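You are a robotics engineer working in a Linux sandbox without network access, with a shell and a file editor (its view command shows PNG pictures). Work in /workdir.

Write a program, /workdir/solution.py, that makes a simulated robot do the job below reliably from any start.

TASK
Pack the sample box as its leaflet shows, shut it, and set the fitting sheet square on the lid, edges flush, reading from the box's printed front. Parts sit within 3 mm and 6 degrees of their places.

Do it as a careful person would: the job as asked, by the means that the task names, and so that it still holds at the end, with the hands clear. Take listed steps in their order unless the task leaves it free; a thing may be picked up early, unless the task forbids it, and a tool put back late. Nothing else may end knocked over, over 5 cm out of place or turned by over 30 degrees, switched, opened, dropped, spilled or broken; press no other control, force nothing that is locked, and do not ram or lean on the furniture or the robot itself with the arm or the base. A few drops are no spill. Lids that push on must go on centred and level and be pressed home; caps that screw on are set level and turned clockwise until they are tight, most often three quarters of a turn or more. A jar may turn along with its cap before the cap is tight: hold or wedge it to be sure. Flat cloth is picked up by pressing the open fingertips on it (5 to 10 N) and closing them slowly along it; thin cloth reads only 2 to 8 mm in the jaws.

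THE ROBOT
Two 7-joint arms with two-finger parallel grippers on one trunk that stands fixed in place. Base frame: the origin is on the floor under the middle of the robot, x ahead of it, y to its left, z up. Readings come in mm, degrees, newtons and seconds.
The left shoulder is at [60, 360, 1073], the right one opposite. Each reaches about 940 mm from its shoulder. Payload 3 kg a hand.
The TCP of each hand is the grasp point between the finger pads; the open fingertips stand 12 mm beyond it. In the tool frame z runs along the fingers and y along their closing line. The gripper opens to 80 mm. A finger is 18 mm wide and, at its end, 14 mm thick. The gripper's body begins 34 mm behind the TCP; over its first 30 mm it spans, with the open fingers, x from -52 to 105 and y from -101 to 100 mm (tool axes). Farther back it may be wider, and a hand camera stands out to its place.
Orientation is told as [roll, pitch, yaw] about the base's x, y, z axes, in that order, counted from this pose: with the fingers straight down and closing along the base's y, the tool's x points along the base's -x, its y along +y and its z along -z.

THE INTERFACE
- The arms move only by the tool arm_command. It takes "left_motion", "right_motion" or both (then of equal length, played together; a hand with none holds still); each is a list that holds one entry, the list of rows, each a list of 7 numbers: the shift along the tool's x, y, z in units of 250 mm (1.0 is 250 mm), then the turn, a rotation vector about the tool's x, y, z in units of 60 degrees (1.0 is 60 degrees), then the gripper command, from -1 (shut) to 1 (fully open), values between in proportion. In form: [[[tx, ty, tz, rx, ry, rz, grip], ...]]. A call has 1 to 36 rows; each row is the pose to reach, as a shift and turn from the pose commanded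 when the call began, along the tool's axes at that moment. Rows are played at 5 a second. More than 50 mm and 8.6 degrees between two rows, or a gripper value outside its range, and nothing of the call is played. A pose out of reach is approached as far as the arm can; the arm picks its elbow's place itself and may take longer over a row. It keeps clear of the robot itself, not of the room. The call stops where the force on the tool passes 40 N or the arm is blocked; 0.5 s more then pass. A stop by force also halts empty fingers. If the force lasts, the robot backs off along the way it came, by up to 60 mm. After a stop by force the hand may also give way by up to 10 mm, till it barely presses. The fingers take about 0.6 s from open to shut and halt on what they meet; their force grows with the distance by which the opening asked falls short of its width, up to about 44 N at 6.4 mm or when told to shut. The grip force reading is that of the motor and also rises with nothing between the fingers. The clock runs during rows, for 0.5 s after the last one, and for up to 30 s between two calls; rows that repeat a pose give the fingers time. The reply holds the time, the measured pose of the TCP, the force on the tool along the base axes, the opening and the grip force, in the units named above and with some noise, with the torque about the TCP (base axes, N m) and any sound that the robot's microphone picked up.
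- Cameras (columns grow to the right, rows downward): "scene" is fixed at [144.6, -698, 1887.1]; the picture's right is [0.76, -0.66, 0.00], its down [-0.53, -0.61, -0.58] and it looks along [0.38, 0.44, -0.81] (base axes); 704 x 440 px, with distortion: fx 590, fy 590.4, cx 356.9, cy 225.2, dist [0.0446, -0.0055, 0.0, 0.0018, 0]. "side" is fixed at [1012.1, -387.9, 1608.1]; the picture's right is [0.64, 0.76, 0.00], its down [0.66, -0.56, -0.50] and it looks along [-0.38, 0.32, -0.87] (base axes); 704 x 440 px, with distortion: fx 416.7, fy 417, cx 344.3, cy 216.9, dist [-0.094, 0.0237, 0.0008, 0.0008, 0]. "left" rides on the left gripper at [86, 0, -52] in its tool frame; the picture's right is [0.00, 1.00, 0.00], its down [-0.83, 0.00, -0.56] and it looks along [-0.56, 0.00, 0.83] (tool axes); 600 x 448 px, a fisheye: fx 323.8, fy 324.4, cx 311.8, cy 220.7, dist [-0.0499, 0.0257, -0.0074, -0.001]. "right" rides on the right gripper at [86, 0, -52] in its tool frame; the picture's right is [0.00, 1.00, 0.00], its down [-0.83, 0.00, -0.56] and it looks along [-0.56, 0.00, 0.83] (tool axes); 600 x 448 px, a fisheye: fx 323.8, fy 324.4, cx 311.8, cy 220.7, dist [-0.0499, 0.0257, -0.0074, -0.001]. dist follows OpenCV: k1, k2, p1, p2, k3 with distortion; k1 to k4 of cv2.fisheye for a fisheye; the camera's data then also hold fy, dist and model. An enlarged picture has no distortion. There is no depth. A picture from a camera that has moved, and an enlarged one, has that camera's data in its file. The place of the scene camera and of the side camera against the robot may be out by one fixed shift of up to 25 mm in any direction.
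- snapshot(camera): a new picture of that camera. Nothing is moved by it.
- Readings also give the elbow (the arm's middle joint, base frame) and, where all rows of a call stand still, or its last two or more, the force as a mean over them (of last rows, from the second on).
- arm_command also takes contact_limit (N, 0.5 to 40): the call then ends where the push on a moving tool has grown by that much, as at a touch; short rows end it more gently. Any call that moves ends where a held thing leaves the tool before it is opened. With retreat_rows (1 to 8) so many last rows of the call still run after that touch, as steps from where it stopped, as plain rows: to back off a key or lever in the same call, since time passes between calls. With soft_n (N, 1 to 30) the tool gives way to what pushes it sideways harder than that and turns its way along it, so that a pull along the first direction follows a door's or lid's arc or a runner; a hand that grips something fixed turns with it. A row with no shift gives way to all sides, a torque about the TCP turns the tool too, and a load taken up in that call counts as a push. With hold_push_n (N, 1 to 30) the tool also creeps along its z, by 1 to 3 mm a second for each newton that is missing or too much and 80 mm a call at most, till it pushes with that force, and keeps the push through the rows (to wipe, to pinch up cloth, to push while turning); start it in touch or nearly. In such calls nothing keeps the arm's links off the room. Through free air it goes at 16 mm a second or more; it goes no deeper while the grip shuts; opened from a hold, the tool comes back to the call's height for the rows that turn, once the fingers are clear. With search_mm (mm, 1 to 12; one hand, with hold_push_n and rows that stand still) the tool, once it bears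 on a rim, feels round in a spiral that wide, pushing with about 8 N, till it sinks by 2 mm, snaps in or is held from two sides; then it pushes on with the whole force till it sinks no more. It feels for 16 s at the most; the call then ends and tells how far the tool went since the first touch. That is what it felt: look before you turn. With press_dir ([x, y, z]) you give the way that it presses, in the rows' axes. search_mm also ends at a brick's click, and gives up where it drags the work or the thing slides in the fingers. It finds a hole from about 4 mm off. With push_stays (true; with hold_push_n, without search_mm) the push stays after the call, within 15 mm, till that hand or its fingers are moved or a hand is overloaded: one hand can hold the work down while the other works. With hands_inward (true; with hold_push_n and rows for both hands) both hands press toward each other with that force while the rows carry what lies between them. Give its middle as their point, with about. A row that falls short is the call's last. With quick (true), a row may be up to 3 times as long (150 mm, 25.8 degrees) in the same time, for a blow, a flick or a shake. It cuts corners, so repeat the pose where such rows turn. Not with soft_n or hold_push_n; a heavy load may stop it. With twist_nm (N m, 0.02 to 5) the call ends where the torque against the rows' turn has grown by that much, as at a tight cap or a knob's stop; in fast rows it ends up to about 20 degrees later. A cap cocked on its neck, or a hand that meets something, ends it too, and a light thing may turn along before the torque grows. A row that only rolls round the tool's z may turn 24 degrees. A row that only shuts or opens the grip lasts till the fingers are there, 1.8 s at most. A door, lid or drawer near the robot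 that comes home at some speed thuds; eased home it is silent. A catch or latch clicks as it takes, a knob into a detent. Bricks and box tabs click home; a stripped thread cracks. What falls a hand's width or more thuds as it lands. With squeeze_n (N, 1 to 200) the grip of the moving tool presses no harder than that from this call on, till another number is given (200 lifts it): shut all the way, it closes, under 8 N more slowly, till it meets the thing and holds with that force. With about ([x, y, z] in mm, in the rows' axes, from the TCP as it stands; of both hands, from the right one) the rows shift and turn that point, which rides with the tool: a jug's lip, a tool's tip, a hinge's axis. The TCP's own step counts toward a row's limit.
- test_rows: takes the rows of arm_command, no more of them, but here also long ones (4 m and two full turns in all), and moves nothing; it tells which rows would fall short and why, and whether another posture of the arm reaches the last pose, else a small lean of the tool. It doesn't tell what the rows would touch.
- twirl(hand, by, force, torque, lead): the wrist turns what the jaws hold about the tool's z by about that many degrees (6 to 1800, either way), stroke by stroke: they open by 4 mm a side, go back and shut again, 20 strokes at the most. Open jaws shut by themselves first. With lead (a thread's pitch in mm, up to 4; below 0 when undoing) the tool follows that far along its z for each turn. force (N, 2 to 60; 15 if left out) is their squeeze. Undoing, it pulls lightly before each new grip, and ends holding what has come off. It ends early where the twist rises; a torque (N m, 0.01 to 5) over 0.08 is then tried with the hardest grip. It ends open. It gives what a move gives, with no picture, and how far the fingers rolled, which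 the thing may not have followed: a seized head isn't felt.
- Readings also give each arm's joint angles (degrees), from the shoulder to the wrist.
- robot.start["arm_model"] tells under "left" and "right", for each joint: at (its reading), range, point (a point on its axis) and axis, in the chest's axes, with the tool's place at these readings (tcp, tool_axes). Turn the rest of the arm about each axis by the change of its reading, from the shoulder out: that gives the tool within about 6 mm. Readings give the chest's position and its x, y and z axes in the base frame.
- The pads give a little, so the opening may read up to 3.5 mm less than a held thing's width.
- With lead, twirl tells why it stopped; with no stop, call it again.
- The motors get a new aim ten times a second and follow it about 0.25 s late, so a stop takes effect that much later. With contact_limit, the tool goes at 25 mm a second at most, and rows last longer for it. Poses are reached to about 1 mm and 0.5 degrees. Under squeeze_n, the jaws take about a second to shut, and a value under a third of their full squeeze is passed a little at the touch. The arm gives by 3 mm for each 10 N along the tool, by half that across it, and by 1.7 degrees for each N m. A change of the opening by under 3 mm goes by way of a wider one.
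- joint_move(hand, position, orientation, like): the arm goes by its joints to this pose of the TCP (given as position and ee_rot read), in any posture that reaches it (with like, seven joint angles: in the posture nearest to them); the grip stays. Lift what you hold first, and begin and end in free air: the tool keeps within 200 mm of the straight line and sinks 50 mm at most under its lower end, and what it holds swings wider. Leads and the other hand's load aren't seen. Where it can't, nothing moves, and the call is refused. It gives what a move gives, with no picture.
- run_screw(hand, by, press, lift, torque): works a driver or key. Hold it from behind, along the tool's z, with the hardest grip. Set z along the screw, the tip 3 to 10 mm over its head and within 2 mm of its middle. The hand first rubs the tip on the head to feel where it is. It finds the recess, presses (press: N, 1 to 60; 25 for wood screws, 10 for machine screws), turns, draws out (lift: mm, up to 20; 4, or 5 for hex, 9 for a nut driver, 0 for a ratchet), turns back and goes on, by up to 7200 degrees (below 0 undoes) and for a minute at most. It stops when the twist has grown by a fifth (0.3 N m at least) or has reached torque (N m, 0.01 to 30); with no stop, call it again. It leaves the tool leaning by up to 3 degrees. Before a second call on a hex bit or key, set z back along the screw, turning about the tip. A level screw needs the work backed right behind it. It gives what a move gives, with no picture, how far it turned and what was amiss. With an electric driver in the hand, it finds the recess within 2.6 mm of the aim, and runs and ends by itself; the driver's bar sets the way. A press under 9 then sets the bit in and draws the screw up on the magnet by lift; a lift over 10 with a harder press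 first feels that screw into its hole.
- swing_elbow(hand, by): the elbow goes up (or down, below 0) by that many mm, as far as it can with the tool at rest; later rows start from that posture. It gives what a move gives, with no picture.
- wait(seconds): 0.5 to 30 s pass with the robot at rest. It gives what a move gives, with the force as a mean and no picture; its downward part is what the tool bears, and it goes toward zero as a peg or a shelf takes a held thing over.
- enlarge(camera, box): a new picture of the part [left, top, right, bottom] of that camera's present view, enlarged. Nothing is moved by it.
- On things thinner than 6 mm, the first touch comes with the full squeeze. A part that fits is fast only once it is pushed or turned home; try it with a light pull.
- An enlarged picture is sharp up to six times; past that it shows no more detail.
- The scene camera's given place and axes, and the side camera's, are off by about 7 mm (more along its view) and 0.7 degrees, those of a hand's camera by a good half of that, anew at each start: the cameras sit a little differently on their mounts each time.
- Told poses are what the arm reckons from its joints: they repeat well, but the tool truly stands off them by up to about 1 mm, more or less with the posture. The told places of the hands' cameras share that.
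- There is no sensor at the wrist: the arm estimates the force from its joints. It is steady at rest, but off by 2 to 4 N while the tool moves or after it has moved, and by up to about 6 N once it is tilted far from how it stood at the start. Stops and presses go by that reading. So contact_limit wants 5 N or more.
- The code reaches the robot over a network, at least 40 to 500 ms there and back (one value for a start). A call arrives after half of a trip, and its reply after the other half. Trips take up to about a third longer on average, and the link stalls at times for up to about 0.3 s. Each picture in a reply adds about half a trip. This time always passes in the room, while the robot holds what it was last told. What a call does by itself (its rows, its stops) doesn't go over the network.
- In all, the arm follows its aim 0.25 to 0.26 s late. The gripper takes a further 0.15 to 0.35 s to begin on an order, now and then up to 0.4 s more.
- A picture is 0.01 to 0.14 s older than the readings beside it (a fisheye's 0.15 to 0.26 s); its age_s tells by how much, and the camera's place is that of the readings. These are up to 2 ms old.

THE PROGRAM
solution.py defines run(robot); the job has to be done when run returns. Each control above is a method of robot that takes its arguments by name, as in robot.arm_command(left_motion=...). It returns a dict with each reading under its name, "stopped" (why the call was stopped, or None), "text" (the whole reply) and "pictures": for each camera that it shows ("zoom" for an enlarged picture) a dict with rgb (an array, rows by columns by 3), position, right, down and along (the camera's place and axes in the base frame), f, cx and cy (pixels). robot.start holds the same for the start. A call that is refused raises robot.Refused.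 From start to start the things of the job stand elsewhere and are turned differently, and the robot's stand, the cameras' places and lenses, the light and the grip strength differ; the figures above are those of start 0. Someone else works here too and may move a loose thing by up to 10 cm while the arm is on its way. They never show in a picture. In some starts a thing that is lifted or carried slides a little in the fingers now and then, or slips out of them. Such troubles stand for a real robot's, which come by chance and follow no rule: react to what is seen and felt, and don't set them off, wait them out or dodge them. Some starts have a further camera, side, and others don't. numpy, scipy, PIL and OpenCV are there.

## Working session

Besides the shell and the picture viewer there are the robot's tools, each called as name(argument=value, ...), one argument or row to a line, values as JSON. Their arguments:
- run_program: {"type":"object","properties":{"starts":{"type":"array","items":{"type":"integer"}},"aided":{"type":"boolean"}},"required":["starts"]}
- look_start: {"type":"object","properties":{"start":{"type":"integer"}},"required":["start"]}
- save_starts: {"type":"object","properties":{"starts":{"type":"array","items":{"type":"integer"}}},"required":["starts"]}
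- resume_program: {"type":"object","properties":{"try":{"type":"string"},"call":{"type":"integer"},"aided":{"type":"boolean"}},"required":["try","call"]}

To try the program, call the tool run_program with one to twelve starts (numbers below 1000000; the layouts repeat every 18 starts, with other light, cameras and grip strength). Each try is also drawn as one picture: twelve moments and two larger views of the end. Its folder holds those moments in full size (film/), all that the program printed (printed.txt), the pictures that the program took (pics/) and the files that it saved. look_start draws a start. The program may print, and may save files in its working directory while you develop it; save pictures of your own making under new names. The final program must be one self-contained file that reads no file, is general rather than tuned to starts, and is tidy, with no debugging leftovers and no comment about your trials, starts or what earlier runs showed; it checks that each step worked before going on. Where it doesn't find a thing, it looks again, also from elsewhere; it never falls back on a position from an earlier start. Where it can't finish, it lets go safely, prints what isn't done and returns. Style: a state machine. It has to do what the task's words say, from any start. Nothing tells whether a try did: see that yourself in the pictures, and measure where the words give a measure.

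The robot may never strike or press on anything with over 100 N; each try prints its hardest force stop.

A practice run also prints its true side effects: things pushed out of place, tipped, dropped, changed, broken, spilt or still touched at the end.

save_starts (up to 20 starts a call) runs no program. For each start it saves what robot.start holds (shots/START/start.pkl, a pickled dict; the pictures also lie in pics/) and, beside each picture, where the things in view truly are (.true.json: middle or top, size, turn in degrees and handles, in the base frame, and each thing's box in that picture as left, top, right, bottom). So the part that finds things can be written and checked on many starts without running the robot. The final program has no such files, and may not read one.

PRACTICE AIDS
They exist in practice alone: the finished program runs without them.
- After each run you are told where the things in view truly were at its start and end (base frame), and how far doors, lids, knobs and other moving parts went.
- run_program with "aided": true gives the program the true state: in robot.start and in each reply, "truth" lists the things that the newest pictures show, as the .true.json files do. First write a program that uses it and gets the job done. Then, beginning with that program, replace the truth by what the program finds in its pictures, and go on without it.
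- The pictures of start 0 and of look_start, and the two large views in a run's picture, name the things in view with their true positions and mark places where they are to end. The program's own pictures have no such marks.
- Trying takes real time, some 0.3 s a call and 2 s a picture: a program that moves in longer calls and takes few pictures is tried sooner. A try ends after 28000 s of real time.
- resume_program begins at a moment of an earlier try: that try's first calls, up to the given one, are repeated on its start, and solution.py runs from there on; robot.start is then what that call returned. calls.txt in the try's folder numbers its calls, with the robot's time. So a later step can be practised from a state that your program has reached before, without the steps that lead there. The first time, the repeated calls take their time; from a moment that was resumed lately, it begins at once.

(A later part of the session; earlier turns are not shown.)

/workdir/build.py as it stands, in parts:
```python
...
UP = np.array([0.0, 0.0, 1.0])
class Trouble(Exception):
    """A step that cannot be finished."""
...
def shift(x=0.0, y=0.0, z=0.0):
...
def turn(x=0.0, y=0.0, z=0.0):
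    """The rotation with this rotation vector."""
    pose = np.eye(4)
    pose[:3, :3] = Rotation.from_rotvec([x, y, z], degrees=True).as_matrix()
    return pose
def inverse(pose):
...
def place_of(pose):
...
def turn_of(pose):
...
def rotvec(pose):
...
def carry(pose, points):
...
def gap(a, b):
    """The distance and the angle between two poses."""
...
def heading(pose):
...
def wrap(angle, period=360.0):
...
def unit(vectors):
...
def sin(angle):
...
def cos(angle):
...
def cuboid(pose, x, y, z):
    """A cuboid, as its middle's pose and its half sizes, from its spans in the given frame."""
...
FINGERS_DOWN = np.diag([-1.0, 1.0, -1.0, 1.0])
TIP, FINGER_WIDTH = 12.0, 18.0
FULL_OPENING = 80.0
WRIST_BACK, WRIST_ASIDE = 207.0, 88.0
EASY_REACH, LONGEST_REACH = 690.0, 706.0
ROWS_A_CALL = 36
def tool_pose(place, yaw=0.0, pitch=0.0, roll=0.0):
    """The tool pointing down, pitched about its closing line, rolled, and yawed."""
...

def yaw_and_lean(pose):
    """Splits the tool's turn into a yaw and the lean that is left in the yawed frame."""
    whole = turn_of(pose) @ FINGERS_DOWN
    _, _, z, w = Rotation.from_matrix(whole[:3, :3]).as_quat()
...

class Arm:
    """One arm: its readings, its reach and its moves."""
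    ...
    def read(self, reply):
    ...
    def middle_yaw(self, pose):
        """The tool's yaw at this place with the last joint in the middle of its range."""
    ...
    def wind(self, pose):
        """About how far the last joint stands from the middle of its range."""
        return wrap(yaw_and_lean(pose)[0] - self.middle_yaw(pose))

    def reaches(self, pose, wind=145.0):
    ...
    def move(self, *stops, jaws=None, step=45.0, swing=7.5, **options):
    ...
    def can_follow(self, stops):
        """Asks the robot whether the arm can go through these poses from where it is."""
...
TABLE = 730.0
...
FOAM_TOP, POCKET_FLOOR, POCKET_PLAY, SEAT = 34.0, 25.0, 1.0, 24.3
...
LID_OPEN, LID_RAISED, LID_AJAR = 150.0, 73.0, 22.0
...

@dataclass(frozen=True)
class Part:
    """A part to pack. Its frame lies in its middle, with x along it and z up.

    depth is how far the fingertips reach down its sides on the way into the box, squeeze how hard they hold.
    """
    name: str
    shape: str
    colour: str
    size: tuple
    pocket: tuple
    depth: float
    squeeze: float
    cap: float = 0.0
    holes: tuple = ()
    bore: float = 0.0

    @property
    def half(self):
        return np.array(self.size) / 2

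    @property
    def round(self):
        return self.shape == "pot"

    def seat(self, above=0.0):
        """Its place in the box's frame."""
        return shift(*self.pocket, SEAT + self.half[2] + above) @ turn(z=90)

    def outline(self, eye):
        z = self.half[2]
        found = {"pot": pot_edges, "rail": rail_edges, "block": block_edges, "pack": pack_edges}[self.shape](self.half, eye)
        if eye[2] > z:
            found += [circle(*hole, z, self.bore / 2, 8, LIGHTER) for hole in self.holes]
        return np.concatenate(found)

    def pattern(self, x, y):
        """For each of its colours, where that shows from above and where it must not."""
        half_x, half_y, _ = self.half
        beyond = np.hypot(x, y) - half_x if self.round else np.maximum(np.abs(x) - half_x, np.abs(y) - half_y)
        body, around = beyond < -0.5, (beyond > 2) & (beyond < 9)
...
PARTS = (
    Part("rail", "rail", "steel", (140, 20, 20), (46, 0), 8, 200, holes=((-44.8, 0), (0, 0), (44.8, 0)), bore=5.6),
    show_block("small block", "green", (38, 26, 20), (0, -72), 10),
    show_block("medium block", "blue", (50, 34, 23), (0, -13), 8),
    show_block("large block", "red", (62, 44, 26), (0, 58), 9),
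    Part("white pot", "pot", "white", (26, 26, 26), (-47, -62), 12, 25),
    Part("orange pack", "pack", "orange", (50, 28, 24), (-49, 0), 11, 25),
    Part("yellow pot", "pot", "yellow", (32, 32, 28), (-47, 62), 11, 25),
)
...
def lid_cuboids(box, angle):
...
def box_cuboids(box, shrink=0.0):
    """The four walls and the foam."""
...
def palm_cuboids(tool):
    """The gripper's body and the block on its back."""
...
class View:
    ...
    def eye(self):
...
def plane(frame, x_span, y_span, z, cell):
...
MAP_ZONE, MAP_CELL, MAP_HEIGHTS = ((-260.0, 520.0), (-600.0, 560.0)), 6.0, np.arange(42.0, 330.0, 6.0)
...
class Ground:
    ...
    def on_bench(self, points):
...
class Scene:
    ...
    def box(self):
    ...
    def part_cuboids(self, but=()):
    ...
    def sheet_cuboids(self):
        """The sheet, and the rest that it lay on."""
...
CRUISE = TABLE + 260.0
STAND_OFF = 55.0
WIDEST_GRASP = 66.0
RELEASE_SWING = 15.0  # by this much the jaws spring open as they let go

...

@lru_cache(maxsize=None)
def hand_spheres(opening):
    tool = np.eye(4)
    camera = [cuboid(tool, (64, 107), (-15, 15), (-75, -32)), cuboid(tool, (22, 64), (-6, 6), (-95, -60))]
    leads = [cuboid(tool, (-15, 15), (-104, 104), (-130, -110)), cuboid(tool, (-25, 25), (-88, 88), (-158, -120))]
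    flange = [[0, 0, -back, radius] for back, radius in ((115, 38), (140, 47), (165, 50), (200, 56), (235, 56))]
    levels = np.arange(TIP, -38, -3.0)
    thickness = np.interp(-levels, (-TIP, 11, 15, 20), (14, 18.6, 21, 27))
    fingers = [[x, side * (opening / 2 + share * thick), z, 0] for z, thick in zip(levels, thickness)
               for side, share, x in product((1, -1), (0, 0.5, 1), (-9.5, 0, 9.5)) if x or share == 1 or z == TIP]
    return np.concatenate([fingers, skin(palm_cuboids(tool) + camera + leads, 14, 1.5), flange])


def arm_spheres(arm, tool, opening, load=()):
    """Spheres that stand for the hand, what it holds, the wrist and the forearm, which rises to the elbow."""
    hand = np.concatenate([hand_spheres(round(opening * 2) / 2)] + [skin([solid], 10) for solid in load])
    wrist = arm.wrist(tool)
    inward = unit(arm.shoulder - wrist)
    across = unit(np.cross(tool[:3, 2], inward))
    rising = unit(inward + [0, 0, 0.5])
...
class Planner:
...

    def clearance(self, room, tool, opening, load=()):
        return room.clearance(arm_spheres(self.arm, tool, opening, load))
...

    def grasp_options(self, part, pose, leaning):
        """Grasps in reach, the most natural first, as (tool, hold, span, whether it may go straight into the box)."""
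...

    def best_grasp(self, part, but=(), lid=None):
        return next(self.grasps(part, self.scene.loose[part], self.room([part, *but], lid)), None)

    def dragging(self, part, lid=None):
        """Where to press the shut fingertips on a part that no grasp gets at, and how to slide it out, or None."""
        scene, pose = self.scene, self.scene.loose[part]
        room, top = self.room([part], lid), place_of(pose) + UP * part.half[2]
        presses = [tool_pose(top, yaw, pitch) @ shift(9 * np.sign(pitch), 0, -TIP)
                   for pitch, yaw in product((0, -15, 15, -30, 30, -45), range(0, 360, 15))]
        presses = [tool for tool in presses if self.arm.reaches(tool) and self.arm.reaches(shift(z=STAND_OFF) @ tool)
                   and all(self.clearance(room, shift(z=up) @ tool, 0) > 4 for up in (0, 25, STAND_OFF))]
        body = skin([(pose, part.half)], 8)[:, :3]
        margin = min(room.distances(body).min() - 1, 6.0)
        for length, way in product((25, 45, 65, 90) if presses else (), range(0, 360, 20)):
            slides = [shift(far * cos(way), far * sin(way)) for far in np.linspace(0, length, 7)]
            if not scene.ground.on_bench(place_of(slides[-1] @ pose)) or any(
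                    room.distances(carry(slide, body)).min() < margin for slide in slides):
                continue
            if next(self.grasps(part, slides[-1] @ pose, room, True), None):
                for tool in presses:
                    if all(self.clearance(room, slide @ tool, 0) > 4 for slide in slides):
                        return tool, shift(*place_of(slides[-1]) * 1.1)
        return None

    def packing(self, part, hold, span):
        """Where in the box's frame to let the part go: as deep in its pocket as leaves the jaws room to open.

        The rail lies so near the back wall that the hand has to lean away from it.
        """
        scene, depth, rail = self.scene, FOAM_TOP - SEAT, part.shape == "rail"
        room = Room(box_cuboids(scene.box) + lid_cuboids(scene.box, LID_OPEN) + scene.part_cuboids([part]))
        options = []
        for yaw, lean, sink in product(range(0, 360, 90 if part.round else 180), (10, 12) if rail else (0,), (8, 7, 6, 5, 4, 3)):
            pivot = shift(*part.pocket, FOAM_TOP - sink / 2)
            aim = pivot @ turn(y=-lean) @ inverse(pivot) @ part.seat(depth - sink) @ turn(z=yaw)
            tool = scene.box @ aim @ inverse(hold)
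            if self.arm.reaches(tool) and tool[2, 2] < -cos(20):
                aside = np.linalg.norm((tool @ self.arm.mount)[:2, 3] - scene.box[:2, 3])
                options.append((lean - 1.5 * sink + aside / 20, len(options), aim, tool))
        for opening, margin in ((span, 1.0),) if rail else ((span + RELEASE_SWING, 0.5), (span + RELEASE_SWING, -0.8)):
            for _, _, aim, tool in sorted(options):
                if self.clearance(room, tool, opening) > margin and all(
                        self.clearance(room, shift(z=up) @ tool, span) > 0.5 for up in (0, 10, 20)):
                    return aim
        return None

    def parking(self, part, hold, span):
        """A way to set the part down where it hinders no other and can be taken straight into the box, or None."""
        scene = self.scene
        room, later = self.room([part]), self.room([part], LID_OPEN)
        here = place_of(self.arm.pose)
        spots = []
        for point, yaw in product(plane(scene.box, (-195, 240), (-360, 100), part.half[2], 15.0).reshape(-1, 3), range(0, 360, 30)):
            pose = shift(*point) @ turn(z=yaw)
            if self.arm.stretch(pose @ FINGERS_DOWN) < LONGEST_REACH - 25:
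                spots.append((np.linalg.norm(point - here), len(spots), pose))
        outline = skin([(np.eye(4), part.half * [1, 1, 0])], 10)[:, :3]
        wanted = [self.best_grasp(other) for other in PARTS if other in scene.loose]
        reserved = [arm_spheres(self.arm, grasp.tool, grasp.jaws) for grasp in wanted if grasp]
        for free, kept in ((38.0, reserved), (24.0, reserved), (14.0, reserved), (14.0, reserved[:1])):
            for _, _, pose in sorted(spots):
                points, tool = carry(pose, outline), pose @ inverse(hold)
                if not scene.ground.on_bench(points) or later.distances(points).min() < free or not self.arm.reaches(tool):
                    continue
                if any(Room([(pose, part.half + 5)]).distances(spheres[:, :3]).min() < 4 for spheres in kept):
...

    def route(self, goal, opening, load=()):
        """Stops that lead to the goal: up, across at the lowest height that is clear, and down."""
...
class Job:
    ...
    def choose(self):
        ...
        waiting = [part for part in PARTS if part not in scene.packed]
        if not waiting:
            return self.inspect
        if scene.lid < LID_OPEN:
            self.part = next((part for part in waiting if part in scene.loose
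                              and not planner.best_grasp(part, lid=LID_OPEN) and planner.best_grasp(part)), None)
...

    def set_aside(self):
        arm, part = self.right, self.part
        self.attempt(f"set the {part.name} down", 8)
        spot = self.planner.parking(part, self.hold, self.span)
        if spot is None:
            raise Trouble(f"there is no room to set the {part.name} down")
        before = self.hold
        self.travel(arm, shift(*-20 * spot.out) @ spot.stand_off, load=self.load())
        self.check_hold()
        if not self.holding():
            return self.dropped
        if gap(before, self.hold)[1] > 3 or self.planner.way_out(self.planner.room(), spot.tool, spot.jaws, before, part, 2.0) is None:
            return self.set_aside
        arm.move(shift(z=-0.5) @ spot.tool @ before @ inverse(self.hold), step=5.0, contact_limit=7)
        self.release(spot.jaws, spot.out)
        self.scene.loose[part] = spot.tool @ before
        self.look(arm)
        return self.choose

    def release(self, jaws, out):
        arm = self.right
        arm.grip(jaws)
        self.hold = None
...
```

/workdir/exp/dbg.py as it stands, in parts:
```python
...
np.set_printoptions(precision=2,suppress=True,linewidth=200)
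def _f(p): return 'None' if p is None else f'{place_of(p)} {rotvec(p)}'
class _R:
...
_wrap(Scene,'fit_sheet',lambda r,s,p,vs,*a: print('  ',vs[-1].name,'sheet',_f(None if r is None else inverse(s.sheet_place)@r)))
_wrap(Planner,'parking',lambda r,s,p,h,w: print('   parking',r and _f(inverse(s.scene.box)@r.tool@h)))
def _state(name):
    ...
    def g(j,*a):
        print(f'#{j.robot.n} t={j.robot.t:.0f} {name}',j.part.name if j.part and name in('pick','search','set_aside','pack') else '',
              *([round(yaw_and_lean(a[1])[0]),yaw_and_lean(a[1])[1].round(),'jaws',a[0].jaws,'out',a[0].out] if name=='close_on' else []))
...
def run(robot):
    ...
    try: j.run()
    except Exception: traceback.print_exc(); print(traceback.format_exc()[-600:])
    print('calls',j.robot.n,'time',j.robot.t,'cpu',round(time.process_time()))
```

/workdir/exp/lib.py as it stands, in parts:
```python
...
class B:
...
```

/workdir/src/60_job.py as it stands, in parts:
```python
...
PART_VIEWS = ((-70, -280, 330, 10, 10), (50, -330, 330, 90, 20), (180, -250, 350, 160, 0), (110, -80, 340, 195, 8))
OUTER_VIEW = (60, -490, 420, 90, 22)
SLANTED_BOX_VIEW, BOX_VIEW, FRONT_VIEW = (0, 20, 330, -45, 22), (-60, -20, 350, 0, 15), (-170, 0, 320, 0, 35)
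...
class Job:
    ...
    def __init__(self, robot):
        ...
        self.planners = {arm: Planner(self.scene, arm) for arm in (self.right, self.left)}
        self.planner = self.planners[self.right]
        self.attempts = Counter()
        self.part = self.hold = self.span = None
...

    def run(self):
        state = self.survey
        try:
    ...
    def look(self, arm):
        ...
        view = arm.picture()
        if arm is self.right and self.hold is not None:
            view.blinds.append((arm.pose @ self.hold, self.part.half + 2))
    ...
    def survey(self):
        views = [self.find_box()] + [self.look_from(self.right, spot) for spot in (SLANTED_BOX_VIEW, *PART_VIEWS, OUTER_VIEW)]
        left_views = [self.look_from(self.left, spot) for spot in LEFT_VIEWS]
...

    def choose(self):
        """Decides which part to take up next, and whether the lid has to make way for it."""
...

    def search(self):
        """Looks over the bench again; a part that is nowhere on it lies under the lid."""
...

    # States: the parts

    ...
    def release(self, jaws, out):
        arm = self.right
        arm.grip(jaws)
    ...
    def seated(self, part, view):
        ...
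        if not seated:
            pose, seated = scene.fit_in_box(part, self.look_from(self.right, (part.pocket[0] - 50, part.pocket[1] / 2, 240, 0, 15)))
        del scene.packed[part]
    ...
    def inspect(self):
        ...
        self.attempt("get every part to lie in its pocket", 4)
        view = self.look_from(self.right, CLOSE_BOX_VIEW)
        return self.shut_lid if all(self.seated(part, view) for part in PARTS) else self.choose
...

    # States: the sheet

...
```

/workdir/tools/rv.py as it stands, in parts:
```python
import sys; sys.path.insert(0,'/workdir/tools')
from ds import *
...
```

View /tmp/a.png

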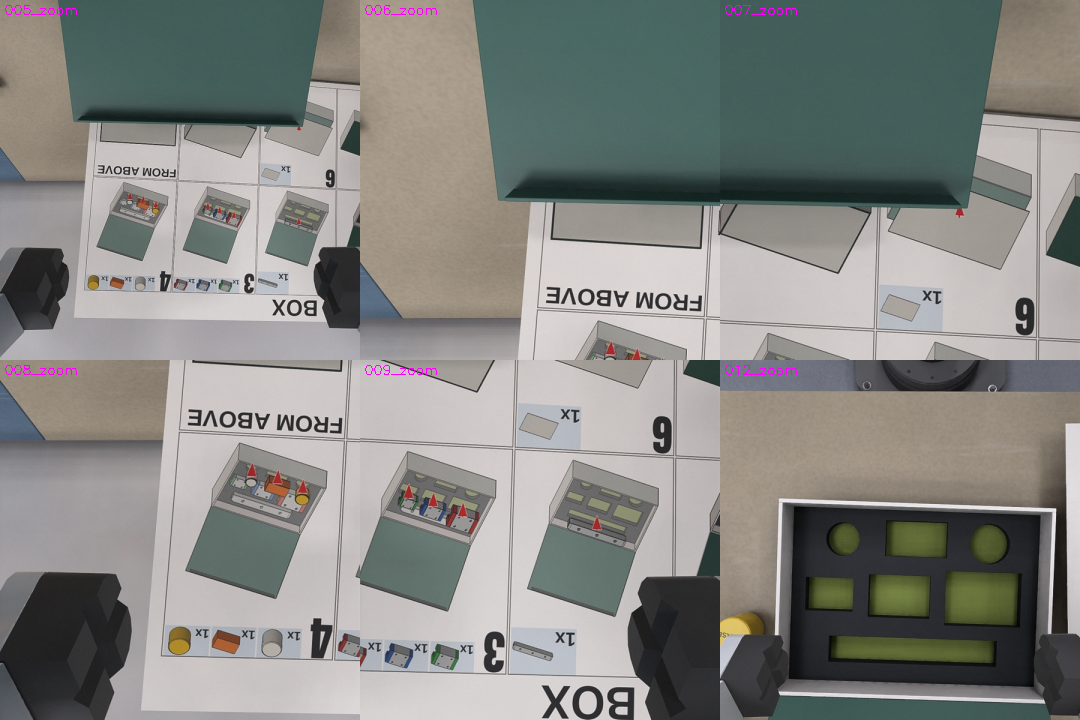

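```bash
cd /workdir && cat > /tmp/e3.py <<'E'
import sys; sys.path.insert(0,'/workdir/tools')
from ed import *
sub(B,'EASY_REACH, LONGEST_REACH = 690.0, 706.0','EASY_REACH, LONGEST_REACH = 690.0, 708.0')
sub(B,'FULL_OPENING = 80.0','FULL_OPENING, WIDEST_GRASP = 80.0, 66.0')
sub(P,'WIDEST_GRASP = 66.0\n','')
sub(TH,'''    def seat(self, above=0.0):''','''    @property
    def rests(self):
        """The ways in which it can lie, upright first."""
        return [turn(), turn(x=180), turn(y=90)] + [turn(y=-90), turn(x=90), turn(x=-90)] * (not self.round)

    def turns(self, pose):
        """How many quarter turns between the jaws it takes to set it upright."""
        up = pose[2, :3]
        axis = np.abs(up).argmax()
        if axis == 2:
            return 0 if up[2] > 0 else 2
        return 1 if self.size[1 - axis] <= WIDEST_GRASP else 2

    def grounded(self, attitude):
        """Its pose in this attitude with its lowest point at height 0."""
        up = attitude[2, :3]
        return shift(z=np.abs([np.hypot(*up[:2]), 0, up[2]] if self.round else up) @ self.half) @ attitude

    def seat(self, above=0.0):''')
block(P,'@lru_cache(maxsize=None)','def arm_spheres','''@lru_cache(maxsize=None)
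def body_spheres():
    tool = np.eye(4)
    camera = [cuboid(tool, (64, 107), (-15, 15), (-75, -32)), cuboid(tool, (22, 64), (-6, 6), (-95, -60))]
    leads = [cuboid(tool, (-15, 15), (-104, 104), (-130, -110)), cuboid(tool, (-25, 25), (-88, 88), (-158, -120))]
    flange = [[0, 0, -back, radius] for back, radius in ((115, 38), (140, 47), (165, 50), (200, 56), (235, 56))]
    return np.concatenate([skin(palm_cuboids(tool) + camera + leads, 14, 1.5), flange])


@lru_cache(maxsize=None)
def hand_spheres(opening):
    levels = np.arange(TIP, -38, -3.0)
    thickness = np.interp(-levels, (-TIP, 11, 15, 20), (14, 18.6, 21, 27))
    fingers = [[x, side * (opening / 2 + share * thick), z, 0] for z, thick in zip(levels, thickness)
               for side, share, x in product((1, -1), (0, 0.5, 1), (-9.5, 0, 9.5)) if x or share == 1 or z == TIP]
    return np.concatenate([fingers, body_spheres()])


''')
block(P,'@dataclass\nclass Grasp','    def clearance(self, room','''@dataclass
class Grasp:
    """A way to hold a part: the tool's pose, the part's pose in the tool, and the way out from there."""
    tool: np.ndarray
    hold: np.ndarray
    span: float
    jaws: float
    out: np.ndarray

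    @property
    def stand_off(self):
        return shift(*STAND_OFF * self.out) @ self.tool


def closing_frames(part, pose):
    """The lines on which the jaws can close: an upright frame with y along it, the part's pose in that, and its span."""
    if part.round:
        level = np.degrees(np.arctan2(pose[2, 1], pose[2, 0]))
        yaws = range(0, 180, 15) if abs(pose[2, 2]) > cos(8) else [level]
        lines = [(pose @ turn(z=yaw), 1) for yaw in yaws]
    else:
        lines = [(pose, axis) for axis in range(3) if part.size[axis] <= WIDEST_GRASP and abs(pose[2, axis]) < sin(40)]
    for (lying, axis), way in product(lines, (1, -1)):
        frame, across = shift(*place_of(pose)), way * lying[:3, axis]
        along = unit(np.cross(across, UP))
        frame[:3, :3] = np.transpose([along, across, np.cross(along, across)])
        yield frame, inverse(frame) @ lying @ turn(z=180 * (part.round and way < 0)), part.size[axis]


def stances(part, hold, span):
    """The attitudes in which a held part can be let go on the bench, with the rests that it then tips into, best first."""
    hand, found = hand_spheres(round(min(span + RELEASE_SWING, FULL_OPENING))), []
    for rest in part.rests:
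        half = np.abs(rest[:3, :3]) @ part.half
        steepest = min(22, 0.75 * np.degrees(np.arctan2(half[:2].min(), half[2])) - 3)
        spins = (turn(z=yaw) for yaw in range(0, 360, 90 if part.round else 360))
        for spin, slant in product(spins, (0, 8, -8, 14, -14, 20, -20)):
            line = (rest @ spin @ inverse(hold))[:3, 1]
            stance = part.grounded(turn(*slant * line) @ rest @ spin)
            tool = stance @ inverse(hold)
            if abs(slant) <= steepest and tool[2, 2] < -cos(60) and (carry(tool, hand[:, :3])[:, 2] - hand[:, 3]).min() > 2.5:
                found.append((part.turns(rest), len(found), stance, part.grounded(rest @ spin)))
                break
    return [entry[2:] for entry in sorted(found)]


class Planner:
    """Chooses grasps, places and routes that keep an arm clear of the scene."""

    def __init__(self, scene, arm):
        self.scene, self.arm = scene, arm
        self.verdicts = {}

    def room(self, but=(), lid=None):
        scene = self.scene
        return Room(box_cuboids(scene.box) + lid_cuboids(scene.box, scene.lid if lid is None else lid)
                    + scene.part_cuboids(but) + scene.sheet_cuboids(), scene.ground)

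''')
block(P,'    def grasp_options','    def best_grasp','''    def grasp_options(self, part, pose, easy):
        """Grasps in reach, the most natural first, as (tool, hold, span, whether the jaws meet the part squarely)."""
        options, tumbled = [], part.turns(pose) > 0
        pitches = (0, 8, -8, 16, -16) + (24, -24, 36, -36, 48, -48) * (tumbled or not easy)
        rolls = (0,) if easy or part.round else (0, 8, -8, 16, -16, 23, -23)
        for frame, lying, span in closing_frames(part, pose):
            end, top = (np.min(part.half / np.maximum(np.abs(lying[axis, :3]), 1e-6)) for axis in (0, 2))
            alongs = [0] + [side * far for far in (20, 35, 50) for side in (1, -1) if far < end - 15 and not easy]
            points = [(along, top + TIP - depth) for along in alongs for depth in {part.depth, max(part.depth - 4, 7), 13}]
            points += [(side * min(end - 3, 30), min(top - 3, 30)) for side in (1, -1) if tumbled]
            for (along, height), pitch, roll in product(points, pitches, rolls):
                depth = top + TIP - height
                tool = frame @ tool_pose((along, 0, height), 0, pitch, roll)
                if depth > 0.5 * abs(roll) + 5 and self.arm.reaches(tool, 125 if easy else 145):
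                    cost = abs(pitch) + 3 * abs(roll) + abs(along) + abs(depth - part.depth) + abs(self.arm.wind(tool)) / 10
                    hold = inverse(tool_pose((along, 0, height), 0, pitch, roll / 2)) @ lying
                    options.append((cost, len(options), tool, hold, span, not roll and (tumbled or not along)))
        return [option[2:] for option in sorted(options)]

    def advances(self, part, pose, hold, span):
        """Whether this hold takes an upright part into its pocket, or a tumbled one nearer to upright."""
        turns = part.turns(pose)
        key = part, turns, *np.rint(hold[:3] * [20, 20, 20, 1]).ravel()
        if key not in self.verdicts:
            self.verdicts[key] = (any(part.turns(rest) < turns for _, rest in stances(part, hold, span)) if turns
                                  else self.packing(part, hold, span) is not None)
        return self.verdicts[key]

    def grasps(self, part, pose, room, easy=False):
        """The grasps that are clear: first those that advance the job, and roomy ones before tight ones."""
        options = self.grasp_options(part, pose, easy)
        rounds = list(product((True, False), ((8.0, 5.0), (4.5, 2.0))))
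        for wanted, (play, margin) in rounds[:1 + (part.turns(pose) > 0)] if easy else rounds:
            for tool, hold, span, square in options:
                if wanted != (square and self.advances(part, pose, hold, span)):
                    continue
                jaws = min(span + 2 * play + 20 * abs(tool[2, 1]), FULL_OPENING)
                out = self.way_out(room, tool, jaws, hold, part, margin)
                if out is not None and Room([(hold, part.half)]).distances(body_spheres()[:, :3]).min() > 4:
                    yield Grasp(tool, hold, span, jaws, out)

''')
block(P,'    def packing','    def route','''    def packing(self, part, hold, span):
        """Where in the box's frame to let the part go: as deep in its pocket as leaves the jaws room to open.

        The hand leans toward the front where it has to: the rail lies close to the back wall, and a pocket may lie far off.
        """
        scene, depth, rail = self.scene, FOAM_TOP - SEAT, part.shape == "rail"
        earlier = [(scene.box @ other.seat(), other.half) for other in PARTS[:PARTS.index(part)]]
        room = Room(box_cuboids(scene.box) + lid_cuboids(scene.box, LID_OPEN) + earlier + scene.part_cuboids((part, *scene.packed)))
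        options = []
        for yaw, lean, sink in product(range(0, 360, 90 if part.round else 180), (10, 12) if rail else (0, 4), (8, 7, 6, 5, 4, 3)):
            pivot = shift(*part.pocket, FOAM_TOP - sink / 2)
            aim = pivot @ turn(y=-lean) @ inverse(pivot) @ part.seat(depth - sink) @ turn(z=yaw)
            tool = scene.box @ aim @ inverse(hold)
            if self.arm.reaches(tool, 135) and tool[2, 2] < -cos(28):
                aside = np.linalg.norm((tool @ self.arm.mount)[:2, 3] - scene.box[:2, 3])
                options.append((lean * (1 if rail else 3) - 1.5 * sink + aside / 20, len(options), aim, tool))
        for opening, margin in ((span, 1.0),) if rail else ((span + RELEASE_SWING, 0.5), (span + RELEASE_SWING, -0.8)):
            for _, _, aim, tool in sorted(options):
                if self.clearance(room, tool, opening) > margin and all(
                        self.clearance(room, shift(z=up) @ tool, span) > 0.5 for up in (0, 10, 20)):
                    return aim
        return None

    def parking(self, part, hold, span):
        """A way to set the part down where it hinders no other and is easy to take up again, and how it will lie; or None."""
        scene, jaws = self.scene, min(span + RELEASE_SWING, FULL_OPENING)
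        room, later = self.room([part]), self.room([part], LID_OPEN)
        points = plane(scene.box, *PARKING_ZONE, 0.0, 15.0).reshape(-1, 3)
        points = points[np.argsort(np.linalg.norm(points - place_of(self.arm.pose), axis=1))]
        space = later.distances(points + 10 * UP)
        body = skin([(np.eye(4), part.half)], 12)[:, :3]
        wanted = [self.best_grasp(other) for other in PARTS if other in scene.loose]
        reserved = [arm_spheres(self.arm, grasp.tool, grasp.jaws)[:, :3] for grasp in wanted if grasp]
        here = yaw_and_lean(self.arm.pose)[0]
        for (stance, rest), (free, kept, easy) in product(stances(part, hold, span), (
                (38, reserved, True), (24, reserved, True), (14, reserved, True), (14, reserved[:1], True), (14, [], False))):
            least = wrap(here - yaw_and_lean(stance @ inverse(hold))[0])
            for point, yaw in product(points[space > free + 10], sorted(range(-180, 180, 30), key=abs)):
                spot = shift(*point) @ turn(z=least + yaw)
                pose, tool = spot @ rest, spot @ stance @ inverse(hold)
                if not self.arm.reaches(tool, 125) or not scene.ground.on_bench(carry(pose, body)):
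                    continue
                if later.distances(carry(pose, body)).min() < free or any(
                        Room([(pose, part.half)]).distances(spheres).min() < 9 for spheres in kept):
                    continue
                out = self.way_out(room, tool, jaws, hold, part, 2.0)
                if out is not None and (not easy or any(self.grasps(part, pose, later, True))) and self.arm.can_follow([tool]):
                    return Grasp(tool, hold, span, jaws, out), pose
        return None

''')
sub(P,'STAND_OFF = 55.0\n','STAND_OFF = 55.0\nPARKING_ZONE = (-195.0, 240.0), (-360.0, 100.0)\n')
sub(P,'if next(self.grasps(part, slides[-1] @ pose, room, True), None):','if any(self.grasps(part, slides[-1] @ pose, room, True)):')
block(J,'    def set_aside','    def release','''    def set_aside(self):
        """Sets the part down on the bench, turning it toward upright if it has tumbled."""
        arm, part, planned = self.right, self.part, self.hold
        self.attempt(f"set the {part.name} down", 10)
        parking = self.planner.parking(part, planned, self.span)
        if parking is None:
            raise Trouble(f"there is no room to set the {part.name} down")
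        spot, pose = parking
        arrived = self.travel(arm, shift(*-20 * spot.out) @ spot.stand_off, load=self.load())
        self.check_hold()
        if not self.holding():
            return self.dropped
        distance, angle = gap(planned, self.hold)
        if not arrived or distance > 3 or angle > 3:
            return self.set_aside
        arm.move(shift(z=-0.5) @ spot.tool @ planned @ inverse(self.hold), step=5.0, contact_limit=7)
        self.release(spot.jaws, spot.out)
        self.scene.loose[part] = pose
        self.look(arm)
        return self.choose

''')
sub(J,'''        if not waiting:
            return self.inspect
''','''        if not waiting:
            return self.inspect
        planner.verdicts.clear()
''')
sub('/workdir/exp/dbg.py',"r and _f(inverse(s.scene.box)@r.tool@h)","r and _f(inverse(s.scene.box)@r[1]),r and yaw_and_lean(r[0].tool)")
E
python3 /tmp/e3.py && sh mk.sh dbg && cat > tools/pl.py <<'E'
"""offline: first plan for each part in each dataset"""
import sys; sys.path.insert(0,'/workdir/tools')
from rv import *
import t8,functools
def scenes(only=None):
    done=set()
    for d in sorted(glob.glob('/workdir/runs/0[2-9][0-9]_start*'),reverse=True)+SETS:
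        s=int(d.split('start')[1])%18
        if s in done or (only and s not in only): continue
        f=f'/tmp/scene_{os.path.basename(d)}.pkl'
        if '/009_' not in d and not os.path.exists(d+'/v024.png'): continue
        done.add(s); j=job(d)
        if not os.path.exists(f):
            if '/009_' in d: k=t8.setup(d)[0]
            else:
                k,_=survey(d); T0={t['name']:t for n in names(d)[:10] for t in meta(d,n)['truth'] or []}
                for p in PARTS:
                    if p not in k.scene.loose and TN[p] in T0: k.scene.loose[p]=truepose(T0[TN[p]],p)
            pickle.dump(k.scene.__dict__,open(f,'wb'))
        j.scene.__dict__.update(pickle.load(open(f,'rb')))
        for a in (j.right,j.left): a.can_follow=lambda *a:True
        yield s,j
def desc(j,p,g):
    if not g: return '-'
    y,l=yaw_and_lean(g.tool); adv=j.planner.advances(p,j.scene.loose[p],g.hold,g.span)
    return ('D' if adv and abs(l[0])<1 and abs(g.hold[0,3])<8 else 'i')+(f'({l[0]:.0f},{l[1]:.0f})' if np.abs(l).max()>1 else '')+('t' if g.jaws-g.span<15.9 else '')
if __name__=='__main__':
  for s,j in sorted(scenes(list(map(int,sys.argv[1:])))):
    t=time.time(); out=[]; sc=j.scene
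    for p in PARTS:
        if p not in sc.loose: out.append('?'); continue
        j.planner.verdicts.clear(); r=desc(j,p,j.planner.best_grasp(p))
        if r=='-': r='L'+desc(j,p,j.planner.best_grasp(p,lid=73))
        if r=='L-':
            o=[q.name[:3] for q in sc.loose if q is not p and j.planner.best_grasp(p,[q])]
            r='O:'+','.join(o) if o else 'drag' if j.planner.dragging(p) else 'Ldrag' if j.planner.dragging(p,73) else 'NONE'
        j.planner.verdicts.clear()
        easy=[o for o in j.planner.grasp_options(p,shift(600,-250,730+p.half[2])@turn(z=90*(p.shape!='pack')),True) if j.planner.advances(p,np.eye(4),o[1],o[2])]
        out.append(r+('' if easy else '!NOPACK')); sc.packed[p]=p.seat(); del sc.loose[p]
    print(s,out,round(time.time()-t,1),flush=True)
E
python3 tools/pl.py
```

```text
0 ['D', 'D', 'LD(0,-24)', 'D', 'D(0,-16)', 'D', 'D'] 17.3
1 ['Ldrag', 'Dt', 'D', 'D(0,-24)', 'NONE', 'D', 'D'] 33.1
2 ['D', 'O:lar', 'D(-0,16)', 'D', 'D', 'D', 'D'] 24.0
3 ['D(0,8)', 'NONE', 'D', 'D(-0,-8)', 'D(-0,8)', 'D', 'D'] 22.0
4 ['Li(0,-8)', 'i(0,16)', 'D', 'D(0,-16)', 'D(0,16)', 'D', 'NONE'] 28.5
6 ['i(0,36)', 'i(-0,36)', 'NONE', 'D', 'D', 'D(-0,-8)', 'D'] 27.8
7 ['drag', 'D', 'D', 'LD(-0,-8)', 'NONE', 'D', 'D'] 41.3
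8 ['i(-8,0)t', 'D', 'D', 'D', 'D', 'D', 'D'] 17.8
10 ['D', 'D(0,-16)t', 'D(0,-8)', 'D', 'D(-0,-16)', 'D', 'D'] 18.9
13 ['NONE', 'D', 'i(-0,48)', 'D', 'D(0,8)', 'D(-0,-8)', 'LD(-0,-24)t'] 27.7
16 ['Li(8,-0)t', 'D', 'D', 'D', 'D', 'D', 'D(-0,-24)'] 17.2
17 ['NONE', 'D(-0,24)', 'D(-0,16)', 'i', 'D', 'D', 'D'] 33.1
```

```bash
cd /workdir && cat > /tmp/e4.py <<'E'
import sys; sys.path.insert(0,'/workdir/tools')
from ed import *
sub(B,'Rotation.from_rotvec([x, y, z], degrees=True).as_matrix()','cv2.Rodrigues(np.radians([x, y, z], dtype=float))[0]')
block(B,'    whole = turn_of(pose) @ FINGERS_DOWN','class Arm','''    yaw = yaw_of(pose)
    return yaw, rotvec(turn(z=-yaw) @ pose @ FINGERS_DOWN)


''')
sub(B,'def yaw_and_lean(pose):','''def yaw_of(pose):
    """How far the tool is turned about the upright, whichever way it leans."""
    return np.degrees(np.arctan2(-pose[1, 0] - pose[0, 1], pose[1, 1] - pose[0, 0]))


def yaw_and_lean(pose):''')
sub(B,'wrap(yaw_and_lean(pose)[0] - self.middle_yaw(pose))','wrap(yaw_of(pose) - self.middle_yaw(pose))')
sub(P,'here = yaw_and_lean(self.arm.pose)[0]','here = yaw_of(self.arm.pose)')
sub(P,'yaw_and_lean(stance @ inverse(hold))[0]','yaw_of(stance @ inverse(hold))')
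E
python3 /tmp/e4.py && sh mk.sh dbg && cat > /tmp/t4.py <<'E'
import sys; sys.path.insert(0,'/workdir/tools')
from pl import *
print(yaw_and_lean(tool_pose((0,0,0),140,20,10)))
ims=[]
for s,j in sorted(scenes([1,3,4,6,7,13,17,8])):
    sc=j.scene; g=sc.ground
    im,H=hmap(j,k=3); im=np.ascontiguousarray(im[::-1,::-1])
    def px(P): return np.int32((carry(inverse(g.frame),P)[:,1::-1]-[MAP_ZONE[1][0],MAP_ZONE[0][0]])/2+1.5)
    sq=np.array([[1,1,0],[1,-1,0],[-1,-1,0],[-1,1,0]])
    for p,q in sc.loose.items(): cv2.fillPoly(im,[px(carry(q,sq*p.half))],{'rail':(90,90,90),'small block':(0,200,0),'medium block':(255,80,0),'large block':(0,0,255),'white pot':(255,255,255),'orange pack':(0,140,255),'yellow pot':(0,255,255)}[p.name])
    cv2.polylines(im,[px(carry(sc.box,sq*[76,107,0])),px(carry(sc.box@shift(142),sq*[66,107,0]))],True,(255,255,255))
    a=np.arange(-60,70,2.); cv2.polylines(im,[px(np.c_[60+785*cos(a),-360+785*sin(a),0*a])],False,(255,0,255))
    im=np.ascontiguousarray(im[::-1,::-1][40:360,170:520]); cv2.putText(im,str(s),(5,300),0,.8,(255,255,255),2); ims.append(im)
cv2.imwrite('/tmp/a.png',np.vstack([np.hstack(ims[:4]),np.hstack(ims[4:])]))
E
python3 /tmp/t4.py
```

```text
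(np.float64(141.76761929582108), array([10.2 , 19.79, -0.  ]))
```

View /tmp/a.png

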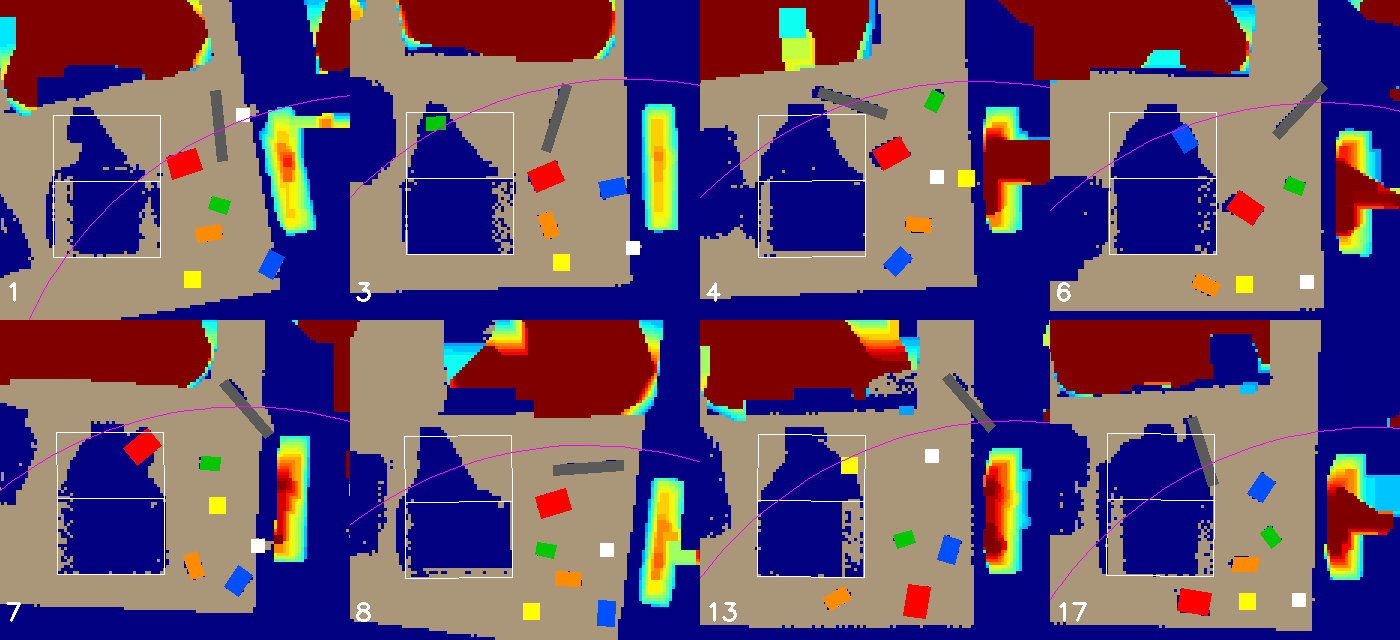

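```bash
cd /workdir && cat > /tmp/e5.py <<'E'
import sys,re; sys.path.insert(0,'/workdir/tools')
from ed import *
block(P,'    def dragging','    def packing','''    def dragging(self, part, lid=None):
        """Where to press the shut fingertips on a part that no grasp gets at, and how to slide it out, or None."""
        scene, pose = self.scene, self.scene.loose[part]
        room, height = self.room([part], lid), np.abs(pose[2, :3]) @ part.half
        alongs = (0, 30, -30, 55, -55) if part.shape == "rail" else (0,)
        pitches = (0, -15, 15) + (-30, 30, -45) * (not part.round)
        presses = [tool_pose(carry(pose, (along, 0, 0)) + UP * height, yaw, pitch) @ shift(9 * np.sign(pitch), 0, -TIP)
                   for pitch, along, yaw in product(pitches, alongs, range(0, 360, 15))]
        presses = [tool for tool in presses if self.arm.reaches(tool, 125)
                   and all(self.clearance(room, shift(z=up) @ tool, 0) > 4 for up in (0, 25, STAND_OFF))]
        body = skin([(pose, part.half)], 8)[:, :3]
        margin = min(room.distances(body).min() - 1, 6.0)
        for length, way in product((30, 50, 75, 100, 130) if presses else (), range(0, 360, 20)):
            slides = [shift(far * cos(way), far * sin(way)) for far in np.linspace(0, length, 8)]
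            if not scene.ground.on_bench(place_of(slides[-1] @ pose)) or any(
                    room.distances(carry(slide, body)).min() < margin for slide in slides):
                continue
            if all(any(self.grasps(part, slide @ pose, room, True)) for slide in slides[-2:]):
                for tool in presses:
                    if all(self.arm.reaches(slide @ tool) and self.clearance(room, slide @ tool, 0) > 4 for slide in slides):
                        return tool, slides[-1]
        return None

''')
sub(P,'(-360.0, 100.0)','(-360.0, 300.0)')
sub(J,'OUTER_VIEW = (60, -490, 420, 90, 22)','OUTER_VIEWS = ((70, -640, 340, 90, 42), (-110, -560, 340, 55, 38))')
sub(J,'*PART_VIEWS, OUTER_VIEW)]','*OUTER_VIEWS, *PART_VIEWS)]')
sub(J,'''        self.planner = self.planners[self.right]
''','''        self.arm = self.right
''')
sub(J,'''    def run(self):
        state''','''    @property
    def planner(self):
        return self.planners[self.arm]

    def run(self):
        state''')
sub(J,'if arm is self.right and self.hold is not None:','if arm is self.arm and self.hold is not None:')
block(J,'    def choose','    def search','''    def tactic(self, part, lid):
        """The state, arm and part with which to get at this part, with the lid at this angle, or None."""
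        for arm, planner in self.planners.items():
            if planner.best_grasp(part, lid=lid):
                return self.pick, arm, part
        near = [other for other, pose in self.scene.loose.items()
                if other is not part and gap(pose, self.scene.loose[part])[0] < 130]
        for arm, planner in self.planners.items():
            for other in near:
                if planner.best_grasp(other, lid=lid) and planner.best_grasp(part, [other], lid):
                    return self.pick, arm, other
        for arm, planner in self.planners.items():
            if planner.dragging(part, lid):
                return self.drag, arm, part
        return None

    def choose(self):
        """Decides which part to take up next and how, and whether the lid has to make way for it."""
        scene = self.scene
        waiting = [part for part in PARTS if part not in scene.packed]
        if not waiting:
            return self.inspect
        for planner in self.planners.values():
            planner.verdicts.clear()
        if scene.lid < LID_OPEN:
            tactics = (self.tactic(part, scene.lid) for part in waiting if part in scene.loose and not self.tactic(part, LID_OPEN))
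            state, self.arm, self.part = next(filter(None, tactics), (self.open_lid, self.right, None))
            return state
        self.part = waiting[0]
        if self.part in scene.loose:
            tactic = self.tactic(self.part, LID_OPEN)
            if tactic:
                state, self.arm, self.part = tactic
                return state
            if self.tactic(self.part, LID_RAISED):
                return self.raise_lid
            del scene.loose[self.part]
        return self.search

''')
s=open('/workdir/src/60_job.py').read()
a=s.index('    # States: the parts'); b=s.index('    # States: the sheet')
part=s[a:b].replace('self.right','self.arm').replace('self.look_from(self.arm, CLOSE','self.look_from(self.right, CLOSE').replace('self.look_from(self.arm, (part.pocket','self.look_from(self.right, (part.pocket')
s=s[:a]+part+s[b:].replace('arm = self.right','arm = self.arm')
open('/workdir/src/60_job.py','w').write(s)
D='/workdir/exp/dbg.py'
sub(D,"def _f(p):","""_LOG=open('log.txt','w'); _print=print; _SAID=[]
def print(*a):
    _print(*a,file=_LOG,flush=True)
    if str(a[0]).startswith(('Stopped','Not done','Done','The ','Traceback')): _SAID.append(' '.join(map(str,a))[:110])
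def _f(p):""")
sub(D,"    print('calls'","    _print(' | '.join(_SAID)); print('calls'")
sub(D,"j.part.name if j.part and name in('pick','search','set_aside','pack') else ''","j.part.name+' '+j.arm.name[0] if j.part and name in('pick','search','set_aside','pack','drag') else ''")
sub(D,"traceback.print_exc(); print(traceback.format_exc()[-600:])","print(traceback.format_exc())")
E
python3 /tmp/e5.py && sh mk.sh dbg && python3 - <<'E'
import re
s=open('/workdir/tools/pl.py').read()
a=s.index("        j.planner.verdicts.clear(); r=desc"); b=s.index("        j.planner.verdicts.clear()\n        easy")
s=s[:a]+'''        for q in j.planners.values(): q.verdicts.clear()
        r='NONE'
        for lid in (150,73):
            tc=j.tactic(p,lid)
            if tc:
                j.arm=tc[1]; r='L'*(lid<100)+'<'*(j.arm is j.left)+('drag' if tc[0]==j.drag else 'O:'+tc[2].name[:3] if tc[2] is not p else desc(j,p,j.planner.best_grasp(p,lid=lid))); break
        j.arm=j.right
'''+s[b:]
s=s.replace("not os.path.exists(d+'/v024.png')","len(names(d))<11")
open('/workdir/tools/pl.py','w').write(s)
E
python3 tools/pl.py 1 3 4 6 7 13 17
```

```text
1 ['Ldrag', 'Dt', 'D', 'D(-0,-24)', 'NONE', 'D', 'D'] 34.3
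3 ['D(0,8)', 'NONE', 'D', 'D(-0,-8)', 'D(0,8)', 'D', 'D'] 22.9
4 ['Li(0,-8)', 'i(-0,16)', 'D', 'D(0,-16)', 'D(0,16)', 'D', 'NONE'] 34.8
6 ['i(-0,36)', 'i(-0,36)', 'NONE', 'D', 'D', 'D(-0,-8)', 'D'] 23.0
7 ['drag', 'D', 'D', 'LD(-0,-8)', 'NONE', 'D', 'D'] 32.5
13 ['NONE', 'D', 'i(0,48)', 'D', 'D(0,8)', 'D(-0,-8)', 'LD(0,-24)t'] 27.9
17 ['NONE', 'D(0,24)', 'D(-0,16)', 'i', 'D', 'D', 'D'] 28.5
```

```bash
cd /workdir && cat > tools/why.py <<'E'
import sys; sys.path.insert(0,'/workdir/tools')
from pl import *
def bind(pl,room,tool,w):
    sp=arm_spheres(pl.arm,tool,w); P=sp[:,:3]
    local=P@room.back[:,:3,:3].transpose(0,2,1)+room.back[:,None,:3,3]; b=np.abs(local)-room.halves[:,None]
    D=np.vstack([np.linalg.norm(np.maximum(b,0),axis=-1)+np.minimum(b.max(-1),0),room.ground.distance(P)-3,P[:,2]-TABLE])-sp[:,3]
    o,i=np.unravel_index(D.argmin(),D.shape); nm=['foam','back','left','front','right','lid','lip']+['thing']*(len(D)-9)+['hull','table']
    return round(D.min(),1),nm[o],carry(inverse(tool),P[i]).round().tolist(),sp[i,3]
def why(j,p,lid):
    sc=j.scene; pose=sc.loose[p]; print(p.name,'at',carry(inverse(sc.box),place_of(pose)).round(),round(heading(inverse(sc.box)@pose)),'lid',lid)
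    for arm,pl in j.planners.items():
        room=pl.room([p],lid); O=pl.grasp_options(p,pose,False)
        R=sorted([(bind(pl,room,o[0],min(o[2]+9+20*abs(o[0][2,1]),80)),round(yaw_of(o[0])),yaw_and_lean(o[0])[1].round().tolist(),o[1][:3,3].round().tolist()) for o in O[::max(1,len(O)//400)]],key=lambda r:-r[0][0])
        print(' ',arm.name,len(O),R[:2])
        T=[tool_pose(carry(pose,(al,0,p.half[2])),yaw,pitch)@shift(9*np.sign(pitch),0,-TIP) for pitch in (0,-15,15,-30,30,-45) for al in ((0,55,-55) if p.shape=='rail' else (0,)) for yaw in range(0,360,15)]
        R=sorted([(bind(pl,room,t,0),round(yaw_of(t)),yaw_and_lean(t)[1].round().tolist()) for t in T if arm.reaches(t,125)],key=lambda r:-r[0][0]); print('    press',len(R),sum(r[0][0]>4 for r in R),R[:1])
if __name__=='__main__':
    np.set_printoptions(legacy='1.25')
    for a in sys.argv[1:]:
        s,k,lid=map(int,a.split(','))
        for _,j in scenes([s]):
            for p in PARTS[:k]: j.scene.packed[p]=p.seat(); j.scene.loose.pop(p,0)
            print('start',s,end=' '); why(j,PARTS[k],lid)
E
python3 tools/why.py 3,1,73 6,2,73 13,0,150 17,0,73 1,0,150
```

```text
start 3 small block at [187.  49.  10.] 91 lid 73
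  right 101 [((-6.3, 'lid', [-23.0, 104.0, -207.0], 62.0), 89, [-0.0, -16.0, -0.0], [4.0, 0.0, 14.0]), ((-6.7, 'lid', [-16.0, 105.0, -207.0], 62.0), 89, [-0.0, -8.0, -0.0], [2.0, 0.0, 15.0])]
    press 40 1 [((4.8, 'lid', [-17.0, 153.0, -250.0], 62.0), 105, [-0.0, -30.0, -0.0])]
  left 109 [((-4.8, 'lid', [-29.0, -102.0, -207.0], 62.0), -91, [0.0, -16.0, 0.0], [4.0, 0.0, 14.0]), ((-5.5, 'lid', [-22.0, -104.0, -207.0], 62.0), -91, [0.0, -8.0, 0.0], [2.0, 0.0, 15.0])]
    press 43 0 [((-0.1, 'thing', [107.0, -15.0, -32.0], 1.5), -105, [0.0, -15.0, 0.0])]
start 6 medium block at [156. -44.  12.] -147 lid 73
  right 117 [((-1.5, 'lid', [-20.0, 94.0, -42.0], 1.5), 122, [0.0, -16.0, 0.0], [3.0, 0.0, 10.0]), ((-1.5, 'lid', [20.0, -94.0, -42.0], 1.5), -58, [-0.0, 16.0, 0.0], [-3.0, 0.0, 10.0])]
    press 66 0 [((1.2, 'lid', [-22.0, 101.0, -41.0], 1.5), 135, [-0.0, -15.0, -0.0])]
  left 11 [((-31.4, 'lid', [106.0, -7.0, -207.0], 62.0), -61, [9.0, -36.0, -0.0], [6.0, -1.0, 8.0]), ((-34.6, 'lid', [0.0, 0.0, -235.0], 56.0), -58, [-0.0, -48.0, -0.0], [12.0, 0.0, 11.0])]
    press 14 0 [((-30.9, 'lip', [9.0, -106.0, -207.0], 62.0), -60, [-0.0, -45.0, -0.0])]
start 13 rail at [ 274. -315.   10.] 42 lid 150
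  right 114 [((-7.5, 'hull', [96.0, -15.0, -43.0], 1.5), 42, [-0.0, -8.0, 0.0], [-33.0, 0.0, 20.0]), ((-7.5, 'hull', [85.0, -15.0, -32.0], 1.5), 42, [0.0, 0.0, -0.0], [-50.0, 0.0, 14.0])]
    press 85 0 [((-1.5, 'hull', [-52.0, 18.0, -37.0], 1.5), 165, [0.0, 0.0, 0.0])]
  left 0 []
    press 0 0 []
start 17 rail at [173. -84.  10.] 18 lid 73
  right 300 [((-5.9, 'lid', [-95.0, -49.0, -207.0], 62.0), -163, [-9.0, 36.0, 0.0], [-21.0, 1.0, -4.0]), ((-11.2, 'lip', [94.0, 51.0, -207.0], 62.0), 18, [8.0, -24.0, -0.0], [-28.0, -1.0, 22.0])]
    press 107 0 [((-0.7, 'lid', [-52.0, 18.0, -37.0], 1.5), 150, [0.0, -15.0, -0.0])]
  left 288 [((-22.4, 'lip', [52.0, -93.0, -207.0], 62.0), -157, [9.0, 48.0, -0.0], [27.0, -1.0, 43.0]), ((-24.8, 'lip', [43.0, -98.0, -207.0], 62.0), -161, [0.0, 48.0, -0.0], [23.0, 0.0, 47.0])]
    press 116 0 [((-6.7, 'lid', [-87.0, -61.0, -207.0], 62.0), -135, [-0.0, -15.0, -0.0])]
start 1 rail at [ 188. -224.   11.] 6 lid 150
  right 358 [((-1.5, 'hull', [0.0, -101.0, -41.0], 1.5), -3, [-8.0, -16.0, -0.0], [22.0, 1.0, 3.0]), ((-1.5, 'hull', [-22.0, 101.0, -41.0], 1.5), 177, [8.0, 16.0, -0.0], [-22.0, -1.0, 3.0])]
    press 133 13 [((14.6, 'thing', [10.0, 14.0, 12.0], 0.0), 120, [0.0, 15.0, -0.0])]
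  left 0 []
    press 0 0 []
```

```bash
cd /workdir && rm -f /tmp/a.png; python3 tools/mont.py /tmp/a.png 3 0.66 $(ls shots/{2,4,5,6,7,9,10,12,13}/pics/*scene.png); ls runs/024_start0/film | head -20
```

```text
00_0s.png
01_28s.png
02_58s.png
03_98s.png
04_122s.png
05_157s.png
06_199s.png
07_251s.png
08_316s.png
09_451s.png
10_561s.png
11_667s.png
```

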